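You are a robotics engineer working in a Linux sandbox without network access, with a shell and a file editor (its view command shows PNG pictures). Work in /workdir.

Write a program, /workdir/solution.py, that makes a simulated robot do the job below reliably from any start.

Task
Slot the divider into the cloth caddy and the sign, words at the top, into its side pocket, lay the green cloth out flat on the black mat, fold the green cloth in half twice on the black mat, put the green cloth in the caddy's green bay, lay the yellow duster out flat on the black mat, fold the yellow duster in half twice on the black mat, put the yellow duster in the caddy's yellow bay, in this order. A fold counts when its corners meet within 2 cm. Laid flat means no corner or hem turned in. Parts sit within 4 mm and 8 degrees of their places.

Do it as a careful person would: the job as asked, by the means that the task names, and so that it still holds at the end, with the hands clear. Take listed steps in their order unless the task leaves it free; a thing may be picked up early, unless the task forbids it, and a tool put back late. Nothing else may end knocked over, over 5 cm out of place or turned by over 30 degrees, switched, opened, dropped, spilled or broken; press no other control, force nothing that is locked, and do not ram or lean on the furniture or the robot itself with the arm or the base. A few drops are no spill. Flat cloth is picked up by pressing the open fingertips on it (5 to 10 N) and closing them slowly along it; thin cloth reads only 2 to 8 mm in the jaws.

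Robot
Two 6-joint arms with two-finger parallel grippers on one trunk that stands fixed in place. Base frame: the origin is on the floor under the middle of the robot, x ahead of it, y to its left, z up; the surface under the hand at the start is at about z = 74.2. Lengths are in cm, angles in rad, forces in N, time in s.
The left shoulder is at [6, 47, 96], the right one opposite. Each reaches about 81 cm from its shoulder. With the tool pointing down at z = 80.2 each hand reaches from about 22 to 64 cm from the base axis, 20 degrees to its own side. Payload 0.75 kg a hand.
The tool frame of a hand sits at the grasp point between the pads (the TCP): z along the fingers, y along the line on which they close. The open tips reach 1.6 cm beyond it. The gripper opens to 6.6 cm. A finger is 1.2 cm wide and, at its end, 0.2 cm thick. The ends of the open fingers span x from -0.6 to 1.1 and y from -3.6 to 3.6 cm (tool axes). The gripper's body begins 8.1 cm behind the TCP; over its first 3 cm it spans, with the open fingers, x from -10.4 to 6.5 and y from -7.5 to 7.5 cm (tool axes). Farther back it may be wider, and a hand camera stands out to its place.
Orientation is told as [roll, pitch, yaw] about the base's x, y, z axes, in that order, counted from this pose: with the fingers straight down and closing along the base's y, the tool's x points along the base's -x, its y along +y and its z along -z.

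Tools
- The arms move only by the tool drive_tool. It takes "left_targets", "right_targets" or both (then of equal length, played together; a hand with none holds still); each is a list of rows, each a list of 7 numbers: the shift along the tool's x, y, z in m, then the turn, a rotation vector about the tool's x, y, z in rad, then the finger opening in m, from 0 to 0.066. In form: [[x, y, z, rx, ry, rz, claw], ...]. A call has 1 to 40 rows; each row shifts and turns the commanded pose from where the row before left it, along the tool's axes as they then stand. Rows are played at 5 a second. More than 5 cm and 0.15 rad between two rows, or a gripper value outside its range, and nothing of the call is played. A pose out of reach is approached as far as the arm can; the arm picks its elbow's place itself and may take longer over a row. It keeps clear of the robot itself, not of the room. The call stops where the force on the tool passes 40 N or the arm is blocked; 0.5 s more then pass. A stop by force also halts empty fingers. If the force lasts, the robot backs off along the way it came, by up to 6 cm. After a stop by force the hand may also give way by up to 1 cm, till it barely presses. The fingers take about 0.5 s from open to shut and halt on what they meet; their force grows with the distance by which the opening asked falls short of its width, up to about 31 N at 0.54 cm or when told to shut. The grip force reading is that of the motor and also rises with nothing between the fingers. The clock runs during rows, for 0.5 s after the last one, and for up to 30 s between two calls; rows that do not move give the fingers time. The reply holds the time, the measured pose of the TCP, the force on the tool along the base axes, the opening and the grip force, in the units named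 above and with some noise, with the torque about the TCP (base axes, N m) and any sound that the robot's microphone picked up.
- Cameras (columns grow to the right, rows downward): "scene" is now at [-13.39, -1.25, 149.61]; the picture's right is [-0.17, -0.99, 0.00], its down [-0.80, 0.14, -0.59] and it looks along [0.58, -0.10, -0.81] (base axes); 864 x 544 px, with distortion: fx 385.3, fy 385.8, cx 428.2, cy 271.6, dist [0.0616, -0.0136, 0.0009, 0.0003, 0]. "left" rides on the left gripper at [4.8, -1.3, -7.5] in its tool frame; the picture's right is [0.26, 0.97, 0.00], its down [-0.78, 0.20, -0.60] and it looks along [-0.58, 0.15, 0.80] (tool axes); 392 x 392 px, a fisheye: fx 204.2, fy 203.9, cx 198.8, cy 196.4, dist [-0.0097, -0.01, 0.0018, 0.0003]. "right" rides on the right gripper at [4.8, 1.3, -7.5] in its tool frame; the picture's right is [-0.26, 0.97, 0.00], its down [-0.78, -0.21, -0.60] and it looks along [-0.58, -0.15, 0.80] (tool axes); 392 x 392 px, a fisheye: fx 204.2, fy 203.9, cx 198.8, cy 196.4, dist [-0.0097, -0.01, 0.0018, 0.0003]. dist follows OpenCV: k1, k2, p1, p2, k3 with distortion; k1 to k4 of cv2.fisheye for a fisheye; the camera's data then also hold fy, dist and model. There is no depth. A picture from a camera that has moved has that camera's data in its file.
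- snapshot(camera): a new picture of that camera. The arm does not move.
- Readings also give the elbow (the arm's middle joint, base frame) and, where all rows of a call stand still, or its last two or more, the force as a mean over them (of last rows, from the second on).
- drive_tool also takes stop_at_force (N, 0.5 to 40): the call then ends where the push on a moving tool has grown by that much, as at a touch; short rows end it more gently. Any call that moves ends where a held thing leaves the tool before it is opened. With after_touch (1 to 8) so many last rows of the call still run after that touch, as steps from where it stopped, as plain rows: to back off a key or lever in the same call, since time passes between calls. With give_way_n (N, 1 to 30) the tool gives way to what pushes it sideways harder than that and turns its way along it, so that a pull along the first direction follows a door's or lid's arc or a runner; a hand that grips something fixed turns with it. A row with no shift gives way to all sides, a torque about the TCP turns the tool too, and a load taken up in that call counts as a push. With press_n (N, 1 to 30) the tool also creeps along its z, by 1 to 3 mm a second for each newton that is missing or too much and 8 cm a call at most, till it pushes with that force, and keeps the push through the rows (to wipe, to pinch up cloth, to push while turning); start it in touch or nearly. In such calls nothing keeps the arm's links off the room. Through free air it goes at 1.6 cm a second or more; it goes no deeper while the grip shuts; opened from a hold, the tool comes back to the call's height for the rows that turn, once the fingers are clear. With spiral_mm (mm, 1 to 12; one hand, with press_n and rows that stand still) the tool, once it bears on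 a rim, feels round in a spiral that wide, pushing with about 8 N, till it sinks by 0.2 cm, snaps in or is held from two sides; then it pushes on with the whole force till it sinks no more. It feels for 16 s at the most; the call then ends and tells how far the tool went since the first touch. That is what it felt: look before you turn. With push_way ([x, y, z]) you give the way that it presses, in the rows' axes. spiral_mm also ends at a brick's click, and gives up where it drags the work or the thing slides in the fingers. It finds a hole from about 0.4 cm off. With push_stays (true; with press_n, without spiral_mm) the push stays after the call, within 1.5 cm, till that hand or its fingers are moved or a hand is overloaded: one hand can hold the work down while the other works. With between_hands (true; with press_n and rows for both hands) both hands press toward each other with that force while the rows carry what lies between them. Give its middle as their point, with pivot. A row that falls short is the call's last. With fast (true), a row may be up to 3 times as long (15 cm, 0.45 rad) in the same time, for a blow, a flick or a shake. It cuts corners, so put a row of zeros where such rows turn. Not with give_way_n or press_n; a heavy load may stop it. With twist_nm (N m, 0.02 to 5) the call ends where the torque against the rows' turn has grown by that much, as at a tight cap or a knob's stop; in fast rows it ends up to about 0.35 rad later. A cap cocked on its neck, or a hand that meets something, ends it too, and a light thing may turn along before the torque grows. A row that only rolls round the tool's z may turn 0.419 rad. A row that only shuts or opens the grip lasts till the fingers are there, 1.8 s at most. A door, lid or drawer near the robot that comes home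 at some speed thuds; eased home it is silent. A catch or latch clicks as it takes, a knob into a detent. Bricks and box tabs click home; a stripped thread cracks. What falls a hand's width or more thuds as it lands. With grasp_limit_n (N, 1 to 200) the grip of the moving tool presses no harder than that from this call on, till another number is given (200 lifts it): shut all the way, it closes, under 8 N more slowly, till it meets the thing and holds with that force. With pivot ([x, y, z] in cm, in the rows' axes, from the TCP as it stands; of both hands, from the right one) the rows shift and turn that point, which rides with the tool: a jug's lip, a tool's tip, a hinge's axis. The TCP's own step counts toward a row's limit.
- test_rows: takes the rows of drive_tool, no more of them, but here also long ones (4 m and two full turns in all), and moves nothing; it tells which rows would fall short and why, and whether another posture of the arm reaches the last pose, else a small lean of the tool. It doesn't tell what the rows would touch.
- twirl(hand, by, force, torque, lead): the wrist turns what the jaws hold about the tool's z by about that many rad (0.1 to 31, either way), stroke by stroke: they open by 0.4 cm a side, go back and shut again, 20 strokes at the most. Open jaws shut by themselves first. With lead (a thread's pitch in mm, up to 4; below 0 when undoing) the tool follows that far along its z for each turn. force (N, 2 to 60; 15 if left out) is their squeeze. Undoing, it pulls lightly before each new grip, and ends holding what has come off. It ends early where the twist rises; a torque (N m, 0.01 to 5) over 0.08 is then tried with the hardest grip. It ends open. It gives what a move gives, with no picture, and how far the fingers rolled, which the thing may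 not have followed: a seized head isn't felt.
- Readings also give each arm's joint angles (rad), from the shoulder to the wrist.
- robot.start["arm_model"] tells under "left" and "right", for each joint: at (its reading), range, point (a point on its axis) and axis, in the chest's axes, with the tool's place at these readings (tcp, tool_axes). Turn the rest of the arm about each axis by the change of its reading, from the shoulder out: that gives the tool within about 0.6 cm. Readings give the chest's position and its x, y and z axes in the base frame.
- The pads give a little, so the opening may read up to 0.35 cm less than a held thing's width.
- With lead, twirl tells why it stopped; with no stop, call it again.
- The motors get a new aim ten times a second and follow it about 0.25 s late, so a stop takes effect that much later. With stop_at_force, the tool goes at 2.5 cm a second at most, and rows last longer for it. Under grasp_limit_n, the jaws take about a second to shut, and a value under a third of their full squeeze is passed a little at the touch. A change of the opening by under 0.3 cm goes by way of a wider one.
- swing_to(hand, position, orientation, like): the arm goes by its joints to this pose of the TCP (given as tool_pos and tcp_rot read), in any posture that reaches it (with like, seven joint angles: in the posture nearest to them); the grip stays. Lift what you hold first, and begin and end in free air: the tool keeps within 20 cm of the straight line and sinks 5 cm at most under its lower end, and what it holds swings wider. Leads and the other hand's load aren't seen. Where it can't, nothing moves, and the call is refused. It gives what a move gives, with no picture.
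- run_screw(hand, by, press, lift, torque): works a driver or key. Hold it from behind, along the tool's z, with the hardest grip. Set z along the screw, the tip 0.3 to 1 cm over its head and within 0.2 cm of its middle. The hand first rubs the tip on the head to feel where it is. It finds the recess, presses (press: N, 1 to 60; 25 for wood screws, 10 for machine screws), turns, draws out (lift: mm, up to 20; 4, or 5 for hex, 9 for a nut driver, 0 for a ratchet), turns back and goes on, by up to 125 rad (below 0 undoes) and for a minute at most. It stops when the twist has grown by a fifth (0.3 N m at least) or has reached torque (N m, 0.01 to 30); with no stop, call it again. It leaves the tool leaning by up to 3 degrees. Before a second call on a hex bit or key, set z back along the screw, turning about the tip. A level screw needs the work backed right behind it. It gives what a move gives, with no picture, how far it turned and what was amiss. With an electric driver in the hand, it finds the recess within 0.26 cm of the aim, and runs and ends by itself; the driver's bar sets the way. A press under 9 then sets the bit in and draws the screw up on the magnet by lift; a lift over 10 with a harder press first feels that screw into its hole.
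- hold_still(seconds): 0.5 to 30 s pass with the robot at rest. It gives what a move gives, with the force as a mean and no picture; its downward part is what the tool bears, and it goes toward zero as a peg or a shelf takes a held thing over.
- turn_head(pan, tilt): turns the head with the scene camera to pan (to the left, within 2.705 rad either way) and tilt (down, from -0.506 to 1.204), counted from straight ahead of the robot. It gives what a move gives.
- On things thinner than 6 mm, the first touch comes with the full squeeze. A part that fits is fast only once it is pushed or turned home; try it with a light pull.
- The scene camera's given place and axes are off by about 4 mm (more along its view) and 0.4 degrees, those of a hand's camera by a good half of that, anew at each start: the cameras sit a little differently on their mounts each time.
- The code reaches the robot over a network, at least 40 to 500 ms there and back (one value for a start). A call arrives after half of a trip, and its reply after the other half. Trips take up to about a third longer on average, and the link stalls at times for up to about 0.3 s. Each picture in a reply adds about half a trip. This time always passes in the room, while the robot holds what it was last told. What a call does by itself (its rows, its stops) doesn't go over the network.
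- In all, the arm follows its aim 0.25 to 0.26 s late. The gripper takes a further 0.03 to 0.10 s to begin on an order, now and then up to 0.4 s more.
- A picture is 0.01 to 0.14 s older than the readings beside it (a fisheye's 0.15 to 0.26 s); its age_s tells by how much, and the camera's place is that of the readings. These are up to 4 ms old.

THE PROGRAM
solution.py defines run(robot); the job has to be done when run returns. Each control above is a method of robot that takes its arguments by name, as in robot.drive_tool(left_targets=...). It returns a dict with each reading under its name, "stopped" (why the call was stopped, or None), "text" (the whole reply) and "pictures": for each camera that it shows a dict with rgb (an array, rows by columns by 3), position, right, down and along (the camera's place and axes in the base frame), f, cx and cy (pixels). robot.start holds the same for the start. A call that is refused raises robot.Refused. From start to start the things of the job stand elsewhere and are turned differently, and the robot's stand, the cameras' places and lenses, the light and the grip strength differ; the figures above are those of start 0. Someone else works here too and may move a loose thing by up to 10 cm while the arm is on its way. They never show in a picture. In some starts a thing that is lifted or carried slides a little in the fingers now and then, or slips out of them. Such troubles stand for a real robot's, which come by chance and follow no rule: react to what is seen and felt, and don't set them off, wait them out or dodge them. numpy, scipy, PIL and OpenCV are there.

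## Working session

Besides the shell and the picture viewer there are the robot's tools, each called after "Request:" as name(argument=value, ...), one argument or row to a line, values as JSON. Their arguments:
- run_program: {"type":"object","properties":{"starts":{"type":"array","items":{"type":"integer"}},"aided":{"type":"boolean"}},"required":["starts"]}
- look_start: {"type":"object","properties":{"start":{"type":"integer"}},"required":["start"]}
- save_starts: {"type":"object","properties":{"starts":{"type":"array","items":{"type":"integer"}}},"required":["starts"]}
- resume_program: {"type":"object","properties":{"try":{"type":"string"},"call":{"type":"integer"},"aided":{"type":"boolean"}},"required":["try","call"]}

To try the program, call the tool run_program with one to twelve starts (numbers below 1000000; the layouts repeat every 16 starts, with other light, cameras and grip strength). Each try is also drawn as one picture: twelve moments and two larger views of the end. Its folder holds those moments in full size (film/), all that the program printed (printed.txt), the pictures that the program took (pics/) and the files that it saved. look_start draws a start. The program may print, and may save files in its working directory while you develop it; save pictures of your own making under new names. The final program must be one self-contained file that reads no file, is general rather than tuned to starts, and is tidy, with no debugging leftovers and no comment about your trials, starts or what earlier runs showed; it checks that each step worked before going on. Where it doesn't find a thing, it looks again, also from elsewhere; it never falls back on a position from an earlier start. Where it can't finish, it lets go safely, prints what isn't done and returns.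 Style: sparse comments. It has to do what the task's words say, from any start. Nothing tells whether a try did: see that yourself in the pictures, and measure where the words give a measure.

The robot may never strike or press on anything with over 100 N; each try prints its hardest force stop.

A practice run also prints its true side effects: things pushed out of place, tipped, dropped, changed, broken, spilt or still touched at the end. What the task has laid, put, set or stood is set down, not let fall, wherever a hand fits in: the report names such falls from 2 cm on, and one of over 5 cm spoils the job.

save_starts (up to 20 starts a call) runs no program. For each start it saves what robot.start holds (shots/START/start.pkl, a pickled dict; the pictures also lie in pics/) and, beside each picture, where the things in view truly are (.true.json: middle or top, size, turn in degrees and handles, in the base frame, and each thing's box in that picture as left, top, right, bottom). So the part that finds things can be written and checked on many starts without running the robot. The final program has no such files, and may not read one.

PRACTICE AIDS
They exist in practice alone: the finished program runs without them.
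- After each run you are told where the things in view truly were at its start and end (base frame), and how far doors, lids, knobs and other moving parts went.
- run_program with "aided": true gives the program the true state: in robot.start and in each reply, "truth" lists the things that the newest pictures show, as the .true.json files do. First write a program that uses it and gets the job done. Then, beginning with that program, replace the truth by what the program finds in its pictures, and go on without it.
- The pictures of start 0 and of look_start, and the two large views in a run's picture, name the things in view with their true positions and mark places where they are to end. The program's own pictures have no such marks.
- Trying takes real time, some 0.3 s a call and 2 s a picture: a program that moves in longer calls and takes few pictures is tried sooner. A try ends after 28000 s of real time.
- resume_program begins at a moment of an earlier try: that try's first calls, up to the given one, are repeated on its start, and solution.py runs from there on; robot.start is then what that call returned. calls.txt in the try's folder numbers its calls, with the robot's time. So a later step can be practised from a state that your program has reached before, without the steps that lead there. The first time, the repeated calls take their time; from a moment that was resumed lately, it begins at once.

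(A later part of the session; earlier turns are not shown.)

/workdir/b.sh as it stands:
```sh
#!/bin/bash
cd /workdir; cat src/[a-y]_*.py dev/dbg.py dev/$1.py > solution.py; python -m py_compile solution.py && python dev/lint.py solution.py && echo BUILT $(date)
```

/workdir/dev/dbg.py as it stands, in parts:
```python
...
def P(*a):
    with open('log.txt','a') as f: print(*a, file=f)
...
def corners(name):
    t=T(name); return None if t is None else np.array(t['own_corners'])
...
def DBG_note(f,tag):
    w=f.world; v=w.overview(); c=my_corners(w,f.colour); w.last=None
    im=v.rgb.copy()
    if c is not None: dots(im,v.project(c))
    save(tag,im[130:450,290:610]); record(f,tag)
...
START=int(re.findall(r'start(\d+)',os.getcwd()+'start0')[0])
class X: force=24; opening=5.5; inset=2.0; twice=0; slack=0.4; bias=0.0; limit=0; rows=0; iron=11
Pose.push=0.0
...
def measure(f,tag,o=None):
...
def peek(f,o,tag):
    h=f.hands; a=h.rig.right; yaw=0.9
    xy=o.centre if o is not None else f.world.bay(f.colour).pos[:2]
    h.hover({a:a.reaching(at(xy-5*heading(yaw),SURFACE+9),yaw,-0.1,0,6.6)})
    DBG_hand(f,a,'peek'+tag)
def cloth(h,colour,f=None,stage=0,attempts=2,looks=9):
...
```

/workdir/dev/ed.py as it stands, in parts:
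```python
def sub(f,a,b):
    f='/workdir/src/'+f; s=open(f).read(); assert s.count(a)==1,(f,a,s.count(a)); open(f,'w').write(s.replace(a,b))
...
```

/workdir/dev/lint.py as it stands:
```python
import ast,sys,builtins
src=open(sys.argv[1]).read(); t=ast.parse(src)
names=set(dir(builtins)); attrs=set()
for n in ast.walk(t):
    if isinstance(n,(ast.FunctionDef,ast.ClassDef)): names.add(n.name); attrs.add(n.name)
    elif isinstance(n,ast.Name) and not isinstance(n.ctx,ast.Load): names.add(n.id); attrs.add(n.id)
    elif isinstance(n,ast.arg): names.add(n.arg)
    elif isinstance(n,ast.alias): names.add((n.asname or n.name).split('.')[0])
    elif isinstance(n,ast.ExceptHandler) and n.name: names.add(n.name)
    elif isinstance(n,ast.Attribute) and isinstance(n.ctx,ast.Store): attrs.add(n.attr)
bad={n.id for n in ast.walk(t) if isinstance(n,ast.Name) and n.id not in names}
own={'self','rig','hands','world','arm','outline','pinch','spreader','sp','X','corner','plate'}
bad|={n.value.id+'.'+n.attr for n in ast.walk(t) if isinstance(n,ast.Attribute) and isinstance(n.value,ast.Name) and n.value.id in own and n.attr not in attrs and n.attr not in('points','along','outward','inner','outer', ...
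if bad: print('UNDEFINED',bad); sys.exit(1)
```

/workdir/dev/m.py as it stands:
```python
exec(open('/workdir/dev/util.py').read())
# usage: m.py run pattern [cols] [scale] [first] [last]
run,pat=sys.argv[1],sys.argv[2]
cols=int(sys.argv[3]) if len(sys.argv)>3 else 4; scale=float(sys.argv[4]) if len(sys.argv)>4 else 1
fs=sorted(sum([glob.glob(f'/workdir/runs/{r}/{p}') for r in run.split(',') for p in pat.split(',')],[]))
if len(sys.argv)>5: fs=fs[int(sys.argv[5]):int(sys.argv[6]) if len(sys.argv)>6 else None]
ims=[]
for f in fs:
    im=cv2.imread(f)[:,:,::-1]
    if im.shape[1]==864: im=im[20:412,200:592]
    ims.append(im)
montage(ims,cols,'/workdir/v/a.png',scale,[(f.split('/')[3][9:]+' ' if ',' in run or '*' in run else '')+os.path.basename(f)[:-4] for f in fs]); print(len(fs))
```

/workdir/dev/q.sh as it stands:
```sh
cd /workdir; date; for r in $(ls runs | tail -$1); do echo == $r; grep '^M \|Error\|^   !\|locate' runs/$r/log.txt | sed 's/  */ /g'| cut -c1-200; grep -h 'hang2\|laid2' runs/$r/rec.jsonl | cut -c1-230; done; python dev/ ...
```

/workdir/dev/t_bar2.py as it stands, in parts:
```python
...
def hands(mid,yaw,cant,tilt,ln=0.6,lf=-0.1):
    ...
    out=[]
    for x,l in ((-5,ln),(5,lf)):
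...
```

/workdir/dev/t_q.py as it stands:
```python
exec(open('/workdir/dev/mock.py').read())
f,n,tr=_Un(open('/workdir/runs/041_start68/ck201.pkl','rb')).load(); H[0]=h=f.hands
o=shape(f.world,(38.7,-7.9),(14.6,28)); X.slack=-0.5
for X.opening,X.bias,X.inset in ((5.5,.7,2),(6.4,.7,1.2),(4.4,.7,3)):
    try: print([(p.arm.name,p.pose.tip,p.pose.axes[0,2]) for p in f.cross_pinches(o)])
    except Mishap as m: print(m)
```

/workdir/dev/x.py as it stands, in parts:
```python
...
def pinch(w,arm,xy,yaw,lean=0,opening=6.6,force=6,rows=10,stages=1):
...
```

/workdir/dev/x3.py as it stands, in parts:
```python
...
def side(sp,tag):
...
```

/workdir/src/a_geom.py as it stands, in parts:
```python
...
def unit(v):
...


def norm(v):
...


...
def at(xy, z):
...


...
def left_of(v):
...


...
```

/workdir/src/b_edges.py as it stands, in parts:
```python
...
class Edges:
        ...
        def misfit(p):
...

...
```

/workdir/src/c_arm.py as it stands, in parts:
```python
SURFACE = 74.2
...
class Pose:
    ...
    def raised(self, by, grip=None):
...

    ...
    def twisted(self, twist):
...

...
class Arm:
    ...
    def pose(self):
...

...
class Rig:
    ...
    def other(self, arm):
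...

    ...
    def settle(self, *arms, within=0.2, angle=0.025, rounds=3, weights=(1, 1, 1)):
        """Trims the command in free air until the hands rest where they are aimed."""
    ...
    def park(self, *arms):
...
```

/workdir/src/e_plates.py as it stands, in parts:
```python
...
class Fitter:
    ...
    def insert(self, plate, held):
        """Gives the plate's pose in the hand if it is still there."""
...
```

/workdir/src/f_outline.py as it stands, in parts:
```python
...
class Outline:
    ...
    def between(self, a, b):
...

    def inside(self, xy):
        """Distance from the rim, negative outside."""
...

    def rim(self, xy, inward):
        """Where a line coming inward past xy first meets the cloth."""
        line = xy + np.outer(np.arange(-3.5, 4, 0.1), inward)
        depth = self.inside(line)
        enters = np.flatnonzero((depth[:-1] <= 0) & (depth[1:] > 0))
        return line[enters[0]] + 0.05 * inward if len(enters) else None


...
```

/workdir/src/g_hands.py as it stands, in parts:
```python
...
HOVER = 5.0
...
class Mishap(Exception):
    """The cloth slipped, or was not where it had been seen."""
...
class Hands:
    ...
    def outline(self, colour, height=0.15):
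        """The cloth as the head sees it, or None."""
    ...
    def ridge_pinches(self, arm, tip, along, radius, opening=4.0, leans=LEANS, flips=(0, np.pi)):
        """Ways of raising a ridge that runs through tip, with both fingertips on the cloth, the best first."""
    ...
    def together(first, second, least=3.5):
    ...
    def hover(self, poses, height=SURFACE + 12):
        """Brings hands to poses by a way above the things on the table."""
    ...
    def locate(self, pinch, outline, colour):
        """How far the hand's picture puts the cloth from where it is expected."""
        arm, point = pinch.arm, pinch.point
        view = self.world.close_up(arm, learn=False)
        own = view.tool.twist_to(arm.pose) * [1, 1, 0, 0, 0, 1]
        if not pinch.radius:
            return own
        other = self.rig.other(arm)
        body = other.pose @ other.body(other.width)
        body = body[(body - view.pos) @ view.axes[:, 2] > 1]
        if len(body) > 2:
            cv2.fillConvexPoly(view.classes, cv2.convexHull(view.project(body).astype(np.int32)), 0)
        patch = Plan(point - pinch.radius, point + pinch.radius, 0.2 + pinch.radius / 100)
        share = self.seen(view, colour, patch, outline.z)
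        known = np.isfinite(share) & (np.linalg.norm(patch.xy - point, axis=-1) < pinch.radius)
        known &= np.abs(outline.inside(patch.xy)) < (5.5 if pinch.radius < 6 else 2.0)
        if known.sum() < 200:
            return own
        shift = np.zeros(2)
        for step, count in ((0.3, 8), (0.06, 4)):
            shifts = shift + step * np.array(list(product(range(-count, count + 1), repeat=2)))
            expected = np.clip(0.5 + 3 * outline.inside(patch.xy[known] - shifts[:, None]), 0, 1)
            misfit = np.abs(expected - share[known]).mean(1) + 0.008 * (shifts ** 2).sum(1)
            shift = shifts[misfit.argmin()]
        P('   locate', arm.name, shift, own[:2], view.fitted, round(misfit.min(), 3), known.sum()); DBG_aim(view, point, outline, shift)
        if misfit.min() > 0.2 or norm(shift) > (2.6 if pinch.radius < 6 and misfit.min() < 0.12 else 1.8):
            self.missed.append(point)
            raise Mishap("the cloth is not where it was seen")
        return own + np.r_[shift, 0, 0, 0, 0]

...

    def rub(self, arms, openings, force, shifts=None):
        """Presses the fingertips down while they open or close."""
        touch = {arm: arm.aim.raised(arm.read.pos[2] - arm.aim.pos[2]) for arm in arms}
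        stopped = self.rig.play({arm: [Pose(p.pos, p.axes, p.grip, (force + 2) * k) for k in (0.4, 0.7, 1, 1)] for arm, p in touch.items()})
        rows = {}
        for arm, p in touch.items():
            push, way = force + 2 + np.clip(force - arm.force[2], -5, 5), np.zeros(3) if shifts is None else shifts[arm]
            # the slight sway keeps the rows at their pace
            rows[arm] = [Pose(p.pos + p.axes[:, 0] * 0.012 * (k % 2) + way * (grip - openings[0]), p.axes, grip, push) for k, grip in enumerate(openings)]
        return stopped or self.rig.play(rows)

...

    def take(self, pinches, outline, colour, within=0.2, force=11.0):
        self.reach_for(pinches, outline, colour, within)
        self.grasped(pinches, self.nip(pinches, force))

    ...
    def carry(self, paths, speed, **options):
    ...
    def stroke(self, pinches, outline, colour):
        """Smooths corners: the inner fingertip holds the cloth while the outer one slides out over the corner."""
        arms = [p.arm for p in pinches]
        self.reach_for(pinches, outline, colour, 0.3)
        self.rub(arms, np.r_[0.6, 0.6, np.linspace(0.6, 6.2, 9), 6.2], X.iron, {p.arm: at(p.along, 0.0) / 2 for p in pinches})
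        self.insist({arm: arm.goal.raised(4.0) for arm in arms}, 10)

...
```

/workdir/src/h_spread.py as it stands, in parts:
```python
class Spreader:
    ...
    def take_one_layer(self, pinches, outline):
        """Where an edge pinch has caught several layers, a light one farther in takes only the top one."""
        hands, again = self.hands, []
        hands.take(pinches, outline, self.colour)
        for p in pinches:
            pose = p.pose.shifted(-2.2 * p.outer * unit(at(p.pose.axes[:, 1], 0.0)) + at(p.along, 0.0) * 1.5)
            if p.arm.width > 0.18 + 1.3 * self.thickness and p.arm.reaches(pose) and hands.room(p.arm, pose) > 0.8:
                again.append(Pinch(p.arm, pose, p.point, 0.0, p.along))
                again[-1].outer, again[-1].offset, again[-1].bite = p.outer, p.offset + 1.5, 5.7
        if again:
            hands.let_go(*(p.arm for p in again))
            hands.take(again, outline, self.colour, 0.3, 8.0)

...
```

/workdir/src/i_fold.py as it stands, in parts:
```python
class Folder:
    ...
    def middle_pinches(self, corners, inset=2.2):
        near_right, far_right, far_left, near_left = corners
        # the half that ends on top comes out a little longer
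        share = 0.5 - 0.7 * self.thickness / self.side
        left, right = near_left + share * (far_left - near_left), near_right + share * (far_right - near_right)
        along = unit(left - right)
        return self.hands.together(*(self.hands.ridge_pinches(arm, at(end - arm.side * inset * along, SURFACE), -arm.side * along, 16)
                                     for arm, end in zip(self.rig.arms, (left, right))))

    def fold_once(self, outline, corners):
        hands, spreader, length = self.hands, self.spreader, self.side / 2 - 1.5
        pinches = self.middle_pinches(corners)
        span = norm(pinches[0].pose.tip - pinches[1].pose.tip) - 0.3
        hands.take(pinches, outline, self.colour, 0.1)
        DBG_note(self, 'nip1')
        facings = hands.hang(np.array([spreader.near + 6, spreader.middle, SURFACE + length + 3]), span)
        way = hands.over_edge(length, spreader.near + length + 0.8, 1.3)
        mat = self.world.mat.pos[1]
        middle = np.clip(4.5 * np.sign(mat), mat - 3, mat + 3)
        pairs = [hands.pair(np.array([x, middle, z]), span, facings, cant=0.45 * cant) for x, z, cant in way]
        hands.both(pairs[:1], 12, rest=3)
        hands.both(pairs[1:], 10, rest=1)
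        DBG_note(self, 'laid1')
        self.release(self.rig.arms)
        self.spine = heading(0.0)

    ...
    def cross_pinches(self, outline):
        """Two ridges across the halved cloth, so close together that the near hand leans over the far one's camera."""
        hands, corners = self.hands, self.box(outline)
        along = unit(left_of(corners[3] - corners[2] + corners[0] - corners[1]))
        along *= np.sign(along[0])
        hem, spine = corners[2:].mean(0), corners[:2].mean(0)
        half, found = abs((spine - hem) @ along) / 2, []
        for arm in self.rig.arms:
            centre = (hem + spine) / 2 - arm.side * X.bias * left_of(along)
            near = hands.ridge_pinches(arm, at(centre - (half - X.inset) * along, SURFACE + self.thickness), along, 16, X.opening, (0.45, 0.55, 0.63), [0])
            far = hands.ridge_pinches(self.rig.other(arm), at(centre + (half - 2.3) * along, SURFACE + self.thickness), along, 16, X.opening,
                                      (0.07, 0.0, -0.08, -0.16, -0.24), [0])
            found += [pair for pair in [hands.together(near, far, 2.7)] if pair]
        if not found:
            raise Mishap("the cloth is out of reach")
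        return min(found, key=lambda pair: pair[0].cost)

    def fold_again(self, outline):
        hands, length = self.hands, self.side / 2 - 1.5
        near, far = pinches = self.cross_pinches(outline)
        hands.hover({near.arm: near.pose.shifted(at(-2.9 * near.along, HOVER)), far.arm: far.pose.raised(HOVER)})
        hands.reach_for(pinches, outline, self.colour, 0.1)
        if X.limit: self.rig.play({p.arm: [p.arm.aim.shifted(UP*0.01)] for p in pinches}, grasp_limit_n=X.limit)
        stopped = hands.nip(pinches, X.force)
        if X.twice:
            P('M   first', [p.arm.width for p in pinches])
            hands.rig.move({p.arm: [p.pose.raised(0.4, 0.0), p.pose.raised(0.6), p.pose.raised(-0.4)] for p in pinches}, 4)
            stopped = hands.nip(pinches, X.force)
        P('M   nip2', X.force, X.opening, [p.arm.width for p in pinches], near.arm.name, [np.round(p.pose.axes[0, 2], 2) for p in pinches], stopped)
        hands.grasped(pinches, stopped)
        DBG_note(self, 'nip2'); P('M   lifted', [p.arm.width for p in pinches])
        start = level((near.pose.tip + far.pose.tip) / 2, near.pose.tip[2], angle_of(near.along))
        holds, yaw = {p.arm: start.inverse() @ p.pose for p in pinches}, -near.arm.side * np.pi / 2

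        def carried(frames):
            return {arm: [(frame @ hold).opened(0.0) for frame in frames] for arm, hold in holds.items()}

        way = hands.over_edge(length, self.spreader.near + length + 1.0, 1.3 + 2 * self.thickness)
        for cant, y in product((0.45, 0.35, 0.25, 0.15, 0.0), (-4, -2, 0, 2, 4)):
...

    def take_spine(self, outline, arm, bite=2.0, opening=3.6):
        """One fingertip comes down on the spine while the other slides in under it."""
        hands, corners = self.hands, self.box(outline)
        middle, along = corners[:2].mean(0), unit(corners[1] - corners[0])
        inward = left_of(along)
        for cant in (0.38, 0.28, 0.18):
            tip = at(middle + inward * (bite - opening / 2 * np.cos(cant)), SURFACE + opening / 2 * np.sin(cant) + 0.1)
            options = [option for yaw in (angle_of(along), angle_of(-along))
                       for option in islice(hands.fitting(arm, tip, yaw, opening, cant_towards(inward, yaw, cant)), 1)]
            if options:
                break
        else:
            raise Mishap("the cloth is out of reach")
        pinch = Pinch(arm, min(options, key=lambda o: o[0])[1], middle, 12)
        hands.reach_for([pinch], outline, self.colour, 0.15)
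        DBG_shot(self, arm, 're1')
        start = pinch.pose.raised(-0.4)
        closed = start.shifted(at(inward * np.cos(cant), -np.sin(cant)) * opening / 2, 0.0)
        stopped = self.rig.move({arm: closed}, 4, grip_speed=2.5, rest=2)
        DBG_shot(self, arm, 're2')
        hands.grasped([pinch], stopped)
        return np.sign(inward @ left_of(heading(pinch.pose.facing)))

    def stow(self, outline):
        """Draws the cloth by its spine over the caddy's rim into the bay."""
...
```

```bash
cd /workdir; python - <<'E'
import sys; sys.path.insert(0,'dev')
from ed import *
between('g_hands.py','        if misfit.min() > 0.2 or','    def rub(','''        if misfit.min() > 0.2 or norm(shift) > (1.2 if pinch.radius > 6 else 2.6 if misfit.min() < 0.12 else 1.8):
            self.missed.append(point)
            raise Mishap("the cloth is not where it was seen")
        # a flat cloth's far-off hems are measured better from the head
        return own + np.r_[shift, 0, 0, 0, 0] * (pinch.radius < 6)

    def reach_for(self, pinches, outline, colour, exact):
        """Brings the open fingertips onto the cloth."""
        self.hover({p.arm: p.pose.raised(HOVER) for p in pinches})
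        for p in pinches:
            p.pose = p.pose.twisted(self.locate(p, outline, colour))
        self.carry({p.arm: p.pose.raised(1.5) for p in pinches}, 10, rest=1)
        self.rig.settle(*(p.arm for p in pinches), within=0.2, angle=0.012 if exact else 0.025, rounds=2 + exact, weights=(1, 1, 0.4))
        self.carry({p.arm: p.pose.raised(-0.3) for p in pinches}, 4)
        for _ in range(3 * exact):
            misses = {p: at(p.pose.tip - p.arm.pose.tip, 0.0) for p in pinches}
            P('   touch', [np.r_[miss @ p.pose.axes[:, 1], norm(miss)] for p, miss in misses.items()])
            off = [p for p, miss in misses.items() if abs(miss @ p.pose.axes[:, 1]) > 0.08 or norm(miss) > 0.5]
            if not off:
                break
            self.carry({p.arm: p.pose.raised(1.5) for p in off}, 8)
            for p in off:
                p.arm.trim[:3] += 0.8 * misses[p]
            self.carry({p.arm: [p.pose.raised(1.5), p.pose.raised(-0.3)] for p in off}, 4)

''')
sub('g_hands.py','''    def take(self, pinches, outline, colour, within=0.2, force=11.0):
        self.reach_for(pinches, outline, colour, within)''','''    def take(self, pinches, outline, colour, force=11.0, exact=False):
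        self.reach_for(pinches, outline, colour, exact)''')
sub('g_hands.py','colour, 0.3)','colour, False)')
sub('h_spread.py','self.colour, 0.3, 8.0)','self.colour, 8.0)')
sub('i_fold.py','self.colour, 0.1)\n        DBG_note(self, \'nip1\')','self.colour, exact=True)\n        DBG_note(self, \'nip1\')')
sub('i_fold.py','0.7 * self.thickness','1.5 * self.thickness')
between('i_fold.py','        along = unit(left_of(corners[3]','        if not found:','''        hem, along = corners[2:].mean(0), unit(left_of(corners[3] - corners[2]))
        along *= np.sign(along[0])
        depth, found = np.median(outline.between_rims(hem, along), 0), []
        for arm in self.rig.arms:
            line = hem - arm.side * (X.bias or 1.2 * self.thickness) * left_of(along)
            near, far = (at(line + x * along, SURFACE + self.thickness) for x in (depth[0] + X.inset, depth[1] - 2.3))
            near = hands.ridge_pinches(arm, near, along, 16, X.opening, (0.45, 0.55, 0.63), [0])
            far = hands.ridge_pinches(self.rig.other(arm), far, along, 16, X.opening, (0.07, 0.0, -0.08, -0.16, -0.24), [0])
            found += [pair for pair in [hands.together(near, far, 2.7)] if pair]
''')
sub('f_outline.py','''    def rim(self''','''    def between_rims(self, xy, way):
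        """How far along way from xy the cloth begins and ends, on a few lines side by side."""
        steps = np.arange(-30, 30, 0.1)
        lines = (self.inside(xy + aside * left_of(way) + np.outer(steps, way)).ravel() > 0 for aside in np.arange(-3, 3.1, 1.0))
        return np.array([steps[line][[0, -1]] for line in lines if line.any()])

    def rim(self''')
between('i_fold.py',"        hands.reach_for(pinches, outline, self.colour, 0.1)","        DBG_note(self, 'nip2')","""        hands.take(pinches, outline, self.colour, X.force, True)
""")
sub('i_fold.py','self.colour, 0.15)','self.colour, False)')
sub('i_fold.py','bite=2.0, opening=3.6):','):')
sub('i_fold.py','''        inward = left_of(along)
''','''        inward, bite, opening = left_of(along), X.bite, X.bite + 1.6
''')
s=open('dev/dbg.py').read()
s=s.replace("opening=5.5; inset=2.0;","opening=6.4; inset=1.3; bite=3.2;")
open('dev/dbg.py','w').write(s)
E
cat >> dev/p_r.py <<'E'
    f.stow(o)
    peek(f,None,'stow'); h.rig.park(); DBG_note(f,'end'); measure(f,'stow')
E
sed -i 's/\\|locate/\\|locate\\|touch\\|pinched\\|Mishap/; s/hang2\\|laid2/hang2\\|hang3/' dev/q.sh
printf '036_start68 200 slack=-0.5\n034_start60 329 slack=-0.5\n' > dev/queue.txt; ./b.sh p_r; python dev/t_q.py
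```

```text
BUILT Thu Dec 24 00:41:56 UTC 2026
[('left', array([33.4, -8.7, 74.5]), 0.5891447579415078), ('right', array([43.8, -8.7, 74.5]), 0.06994284733744234)]
[('left', array([32.6, -8.7, 74.5]), 0.5226872289299834), ('right', array([43.8, -8.7, 74.5]), 0.06994284733744234)]
[('left', array([34.4, -8.7, 74.5]), 0.5891447579415078), ('right', array([43.8, -8.7, 74.5]), 0.0)]
```

Request:
resume_program(
  try="036_start68",
  call=200,
  aided=true,
)

```text
start 68: the program ran to its end; ended at 375 s after 27 calls; force stops 0; side effects: none; picture: runs/048_start68/film.png
truly, at the start (base frame, cm): red divider middle [50.3, -5.5, 76.7], turned -102.0 degrees; white sign middle [47.7, -19.6, 77.7], turned -121.0 degrees; green cloth middle [38.2, 26.6, 76.8], its own corners [[44.0, 34.7, 75.1], [35.5, 30.0, 74.3], [30.8, 21.4, 74.3], [45.0, 33.8, 75.9]], 20% lying open; black mat top [47.7, -6.5, 74.2], turned -90.0 degrees; caddy's green bay top [38.4, -36.0, 74.4], turned -90.0 degrees; yellow duster middle [56.7, 24.0, 75.5], its own corners [[58.2, 31.0, 74.1], [60.7, 19.9, 74.1], [59.5, 19.0, 77.2], [52.8, 35.1, 74.2]], 31% lying open; caddy's yellow bay top [57.6, -36.0, 74.4], turned -90.0 degrees; cloth caddy middle [48.0, -37.0, 76.0], turned -90.0 degrees
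truly, at the end (base frame, cm): red divider middle [48.1, -36.1, 76.9], turned -90.0 degrees; white sign middle [48.0, -46.5, 77.9], turned -180.0 degrees; green cloth middle [38.6, -5.0, 75.4], its own corners [[31.6, 1.4, 75.9], [33.4, 2.0, 74.5], [31.4, 1.0, 74.9], [31.3, 0.8, 75.5]], 28% lying open; black mat top [47.7, -6.5, 74.2], turned -90.0 degrees; caddy's green bay top [38.4, -36.1, 74.4], turned -90.0 degrees; yellow duster middle [56.7, 24.0, 75.5], its own corners [[58.2, 31.0, 74.1], [60.7, 19.9, 74.1], [59.5, 19.0, 77.2], [52.8, 35.1, 74.2]], 31% lying open; caddy's yellow bay top [57.6, -36.1, 74.4], turned -90.0 degrees; cloth caddy middle [48.0, -37.1, 76.0], turned -90.0 degrees
CRASH
```

Request:
resume_program(
  try="034_start60",
  call=329,
  aided=true,
)

```text
start 60: the program ran to its end; ended at 654 s after 15 calls; force stops 0; side effects: wipes yellow is still touched; picture: runs/049_start60/film.png
truly, at the start (base frame, cm): red divider middle [54.9, -1.1, 76.7], turned -95.0 degrees; white sign middle [53.3, -18.8, 77.7], turned -119.0 degrees; green cloth middle [38.3, 17.8, 76.9], its own corners [[44.6, 23.9, 74.6], [36.1, 20.5, 74.3], [30.8, 12.3, 74.5], [44.4, 26.4, 77.9]], 19% lying open; black mat top [47.7, -6.5, 74.2], turned -90.0 degrees; caddy's green bay top [38.4, -36.0, 74.4], turned -90.0 degrees; yellow duster middle [56.7, 24.0, 75.5], its own corners [[58.2, 31.0, 74.1], [60.7, 20.0, 74.1], [59.5, 19.0, 77.2], [52.7, 35.1, 74.2]], 31% lying open; caddy's yellow bay top [57.6, -36.0, 74.4], turned -90.0 degrees; cloth caddy middle [48.0, -37.0, 76.0], turned -90.0 degrees
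truly, at the end (base frame, cm): red divider middle [48.0, -35.9, 76.9], turned -90.0 degrees; green cloth middle [38.2, -35.4, 75.6], its own corners [[30.3, -29.3, 75.9], [33.1, -27.3, 75.1], [33.6, -27.6, 74.7], [31.9, -29.3, 74.7]], 29% lying open; black mat top [47.7, -6.5, 74.2], turned -90.0 degrees; caddy's green bay top [38.4, -36.0, 74.4], turned -90.0 degrees; yellow duster middle [40.8, -3.8, 74.6], its own corners [[34.9, -15.7, 74.3], [34.6, -14.0, 74.7], [34.1, 7.5, 75.0], [34.4, 6.2, 74.3]], 42% lying open; cloth caddy middle [48.0, -37.0, 76.0], turned -90.0 degrees
CRASH
```

```bash
cd /workdir; bash dev/q.sh 2 'd*.png' 7 0.8
```

```text
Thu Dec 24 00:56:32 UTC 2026
== 048_start68
M VARIANT 036_start68 200 slack=-0.5
M g f1 201 t326 WORST 0.8 [-0.3 -0.3 0.7] [-0.2 -0.1 0.6] box [15.2 28.1] at [-16. -1.6]
 locate left [0.06 0.18] [-0.25 -0.07] 82 0.086 1539
 locate right [-0.3 -0.36] [-0.08 0.05] 69 0.05 1080
 touch [array([0.05, 0.22]), array([-0.2 , 0.21])]
 touch [array([0.09, 0.24]), array([-0.17, 0.22])]
 touch [array([-0.05, 0.07]), array([0.02, 0.02])]
 pinched left 0.85 at [32. -8.14] [0.09 0.11 0.35] [-1.2 3.4 23.5] 347.7
 pinched right 0.93 at [42.6 -8.47] [-0.28 -0.01 0.28] [ 0.4 0.4 24.7] 347.7
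M lifted [0.8, 0.85]
M hung [0.7, 0.85]
M g f2 223 t367 XY 2.4 3d 2.6 [-2. -1. 0.4] [-2.1 -1.2 1. ] [-1.8 -0.6 1.4] box [14.8 15.6] at [-15.8 7.8]
 locate right [-1.68 0.54] [0. 0.] 0 0.109 971
 p.pose = p.pose.twisted(self.locate(p, outline, colour))
 File "solution.py", line 1366, in locate
 raise Mishap("the cloth is not where it was seen")
<run_path>.Mishap: the cloth is not where it was seen
{"tag": "hang2", "n": 218, "t": 354.8, "colour": "g", "c": [[18.34, 2.23, 79.0], [20.84, 3.03, 79.4], [20.14, 2.03, 77.7], [19.84, 1.73, 78.3]], "tips": [[20.23, 1.39, 90.11], [20.66, -9.36, 89.93]], "w": [0.7, 0.85]}
== 049_start60
M VARIANT 034_start60 329 slack=-0.5
M y f1 330 t632 WORST 1.9 [-0.3 1.1 0.9] [-0.5 1.8 0.4] box [14.2 28. ] at [-13.2 2.9]
 locate left [ 0. -0.12] [0. 0.] 0 0.189 1477
 locate right [-0.12 -0.06] [-0.02 0.06] 55 0.045 998
 touch [array([0.28, 0.37]), array([-0.27, 0.27])]
 touch [array([-0.04, 0.14]), array([-0.31, 0.31])]
 touch [array([-0.01, 0.15]), array([0.07, 0.29])]
 ! 344 654.4 ['stopped in row 10 (left hand): the held thing left the tool; the commanded pose is now the measured one']
 pinched left 1.92 at [35.23 -4.19] [ 0.13 -0.01 0.66] [-0.6 -0.4 3.2] 654.4
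 pinched right 2.02 at [45.73 -4.07] [-0.24 -0.07 0.01] [1. 0.8 4.1] 654.4
 raise Mishap("the cloth slipped" if lost else stopped)
<run_path>.Mishap: the cloth slipped
12
```

```bash
cd /workdir; ls; wc -l src/*.py dev/*.py; cat b.sh
```

```text
__pycache__
b.sh
dev
pics
runs
shots
solution.py
src
start0
v
   106 src/a_geom.py
   130 src/b_edges.py
   316 src/c_arm.py
   247 src/d_world.py
   314 src/e_plates.py
    93 src/f_outline.py
   316 src/g_hands.py
   234 src/h_spread.py
   138 src/i_fold.py
   159 dev/dbg.py
    11 dev/e.py
     4 dev/ed.py
    14 dev/lint.py
    17 dev/looks.py
    12 dev/m.py
    30 dev/mock.py
    36 dev/p_calib.py
    30 dev/p_contact.py
    16 dev/p_e.py
     4 dev/p_h.py
    16 dev/p_look.py
     9 dev/p_plates.py
    10 dev/p_play.py
     8 dev/p_r.py
     5 dev/p_x.py
    18 dev/t1.py
    20 dev/t10.py
    16 dev/t11.py
    14 dev/t12.py
     9 dev/t2.py
    35 dev/t3.py
    45 dev/t4.py
    45 dev/t5.py
    54 dev/t6.py
    15 dev/t7.py
    17 dev/t8.py
    11 dev/t9.py
    15 dev/t_bar.py
    15 dev/t_bar2.py
    16 dev/t_bar3.py
    21 dev/t_c.py
     9 dev/t_edge.py
    11 dev/t_f.py
    39 dev/t_f2.py
    13 dev/t_k.py
    18 dev/t_m.py
     6 dev/t_q.py
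    19 dev/util.py
    67 dev/x.py
    36 dev/x2.py
   116 dev/x3.py
    74 dev/x4.py
  3049 total
#!/bin/bash
cd /workdir; cat src/[a-y]_*.py dev/dbg.py dev/$1.py > solution.py; python -m py_compile solution.py && python dev/lint.py solution.py && echo BUILT $(date)
```

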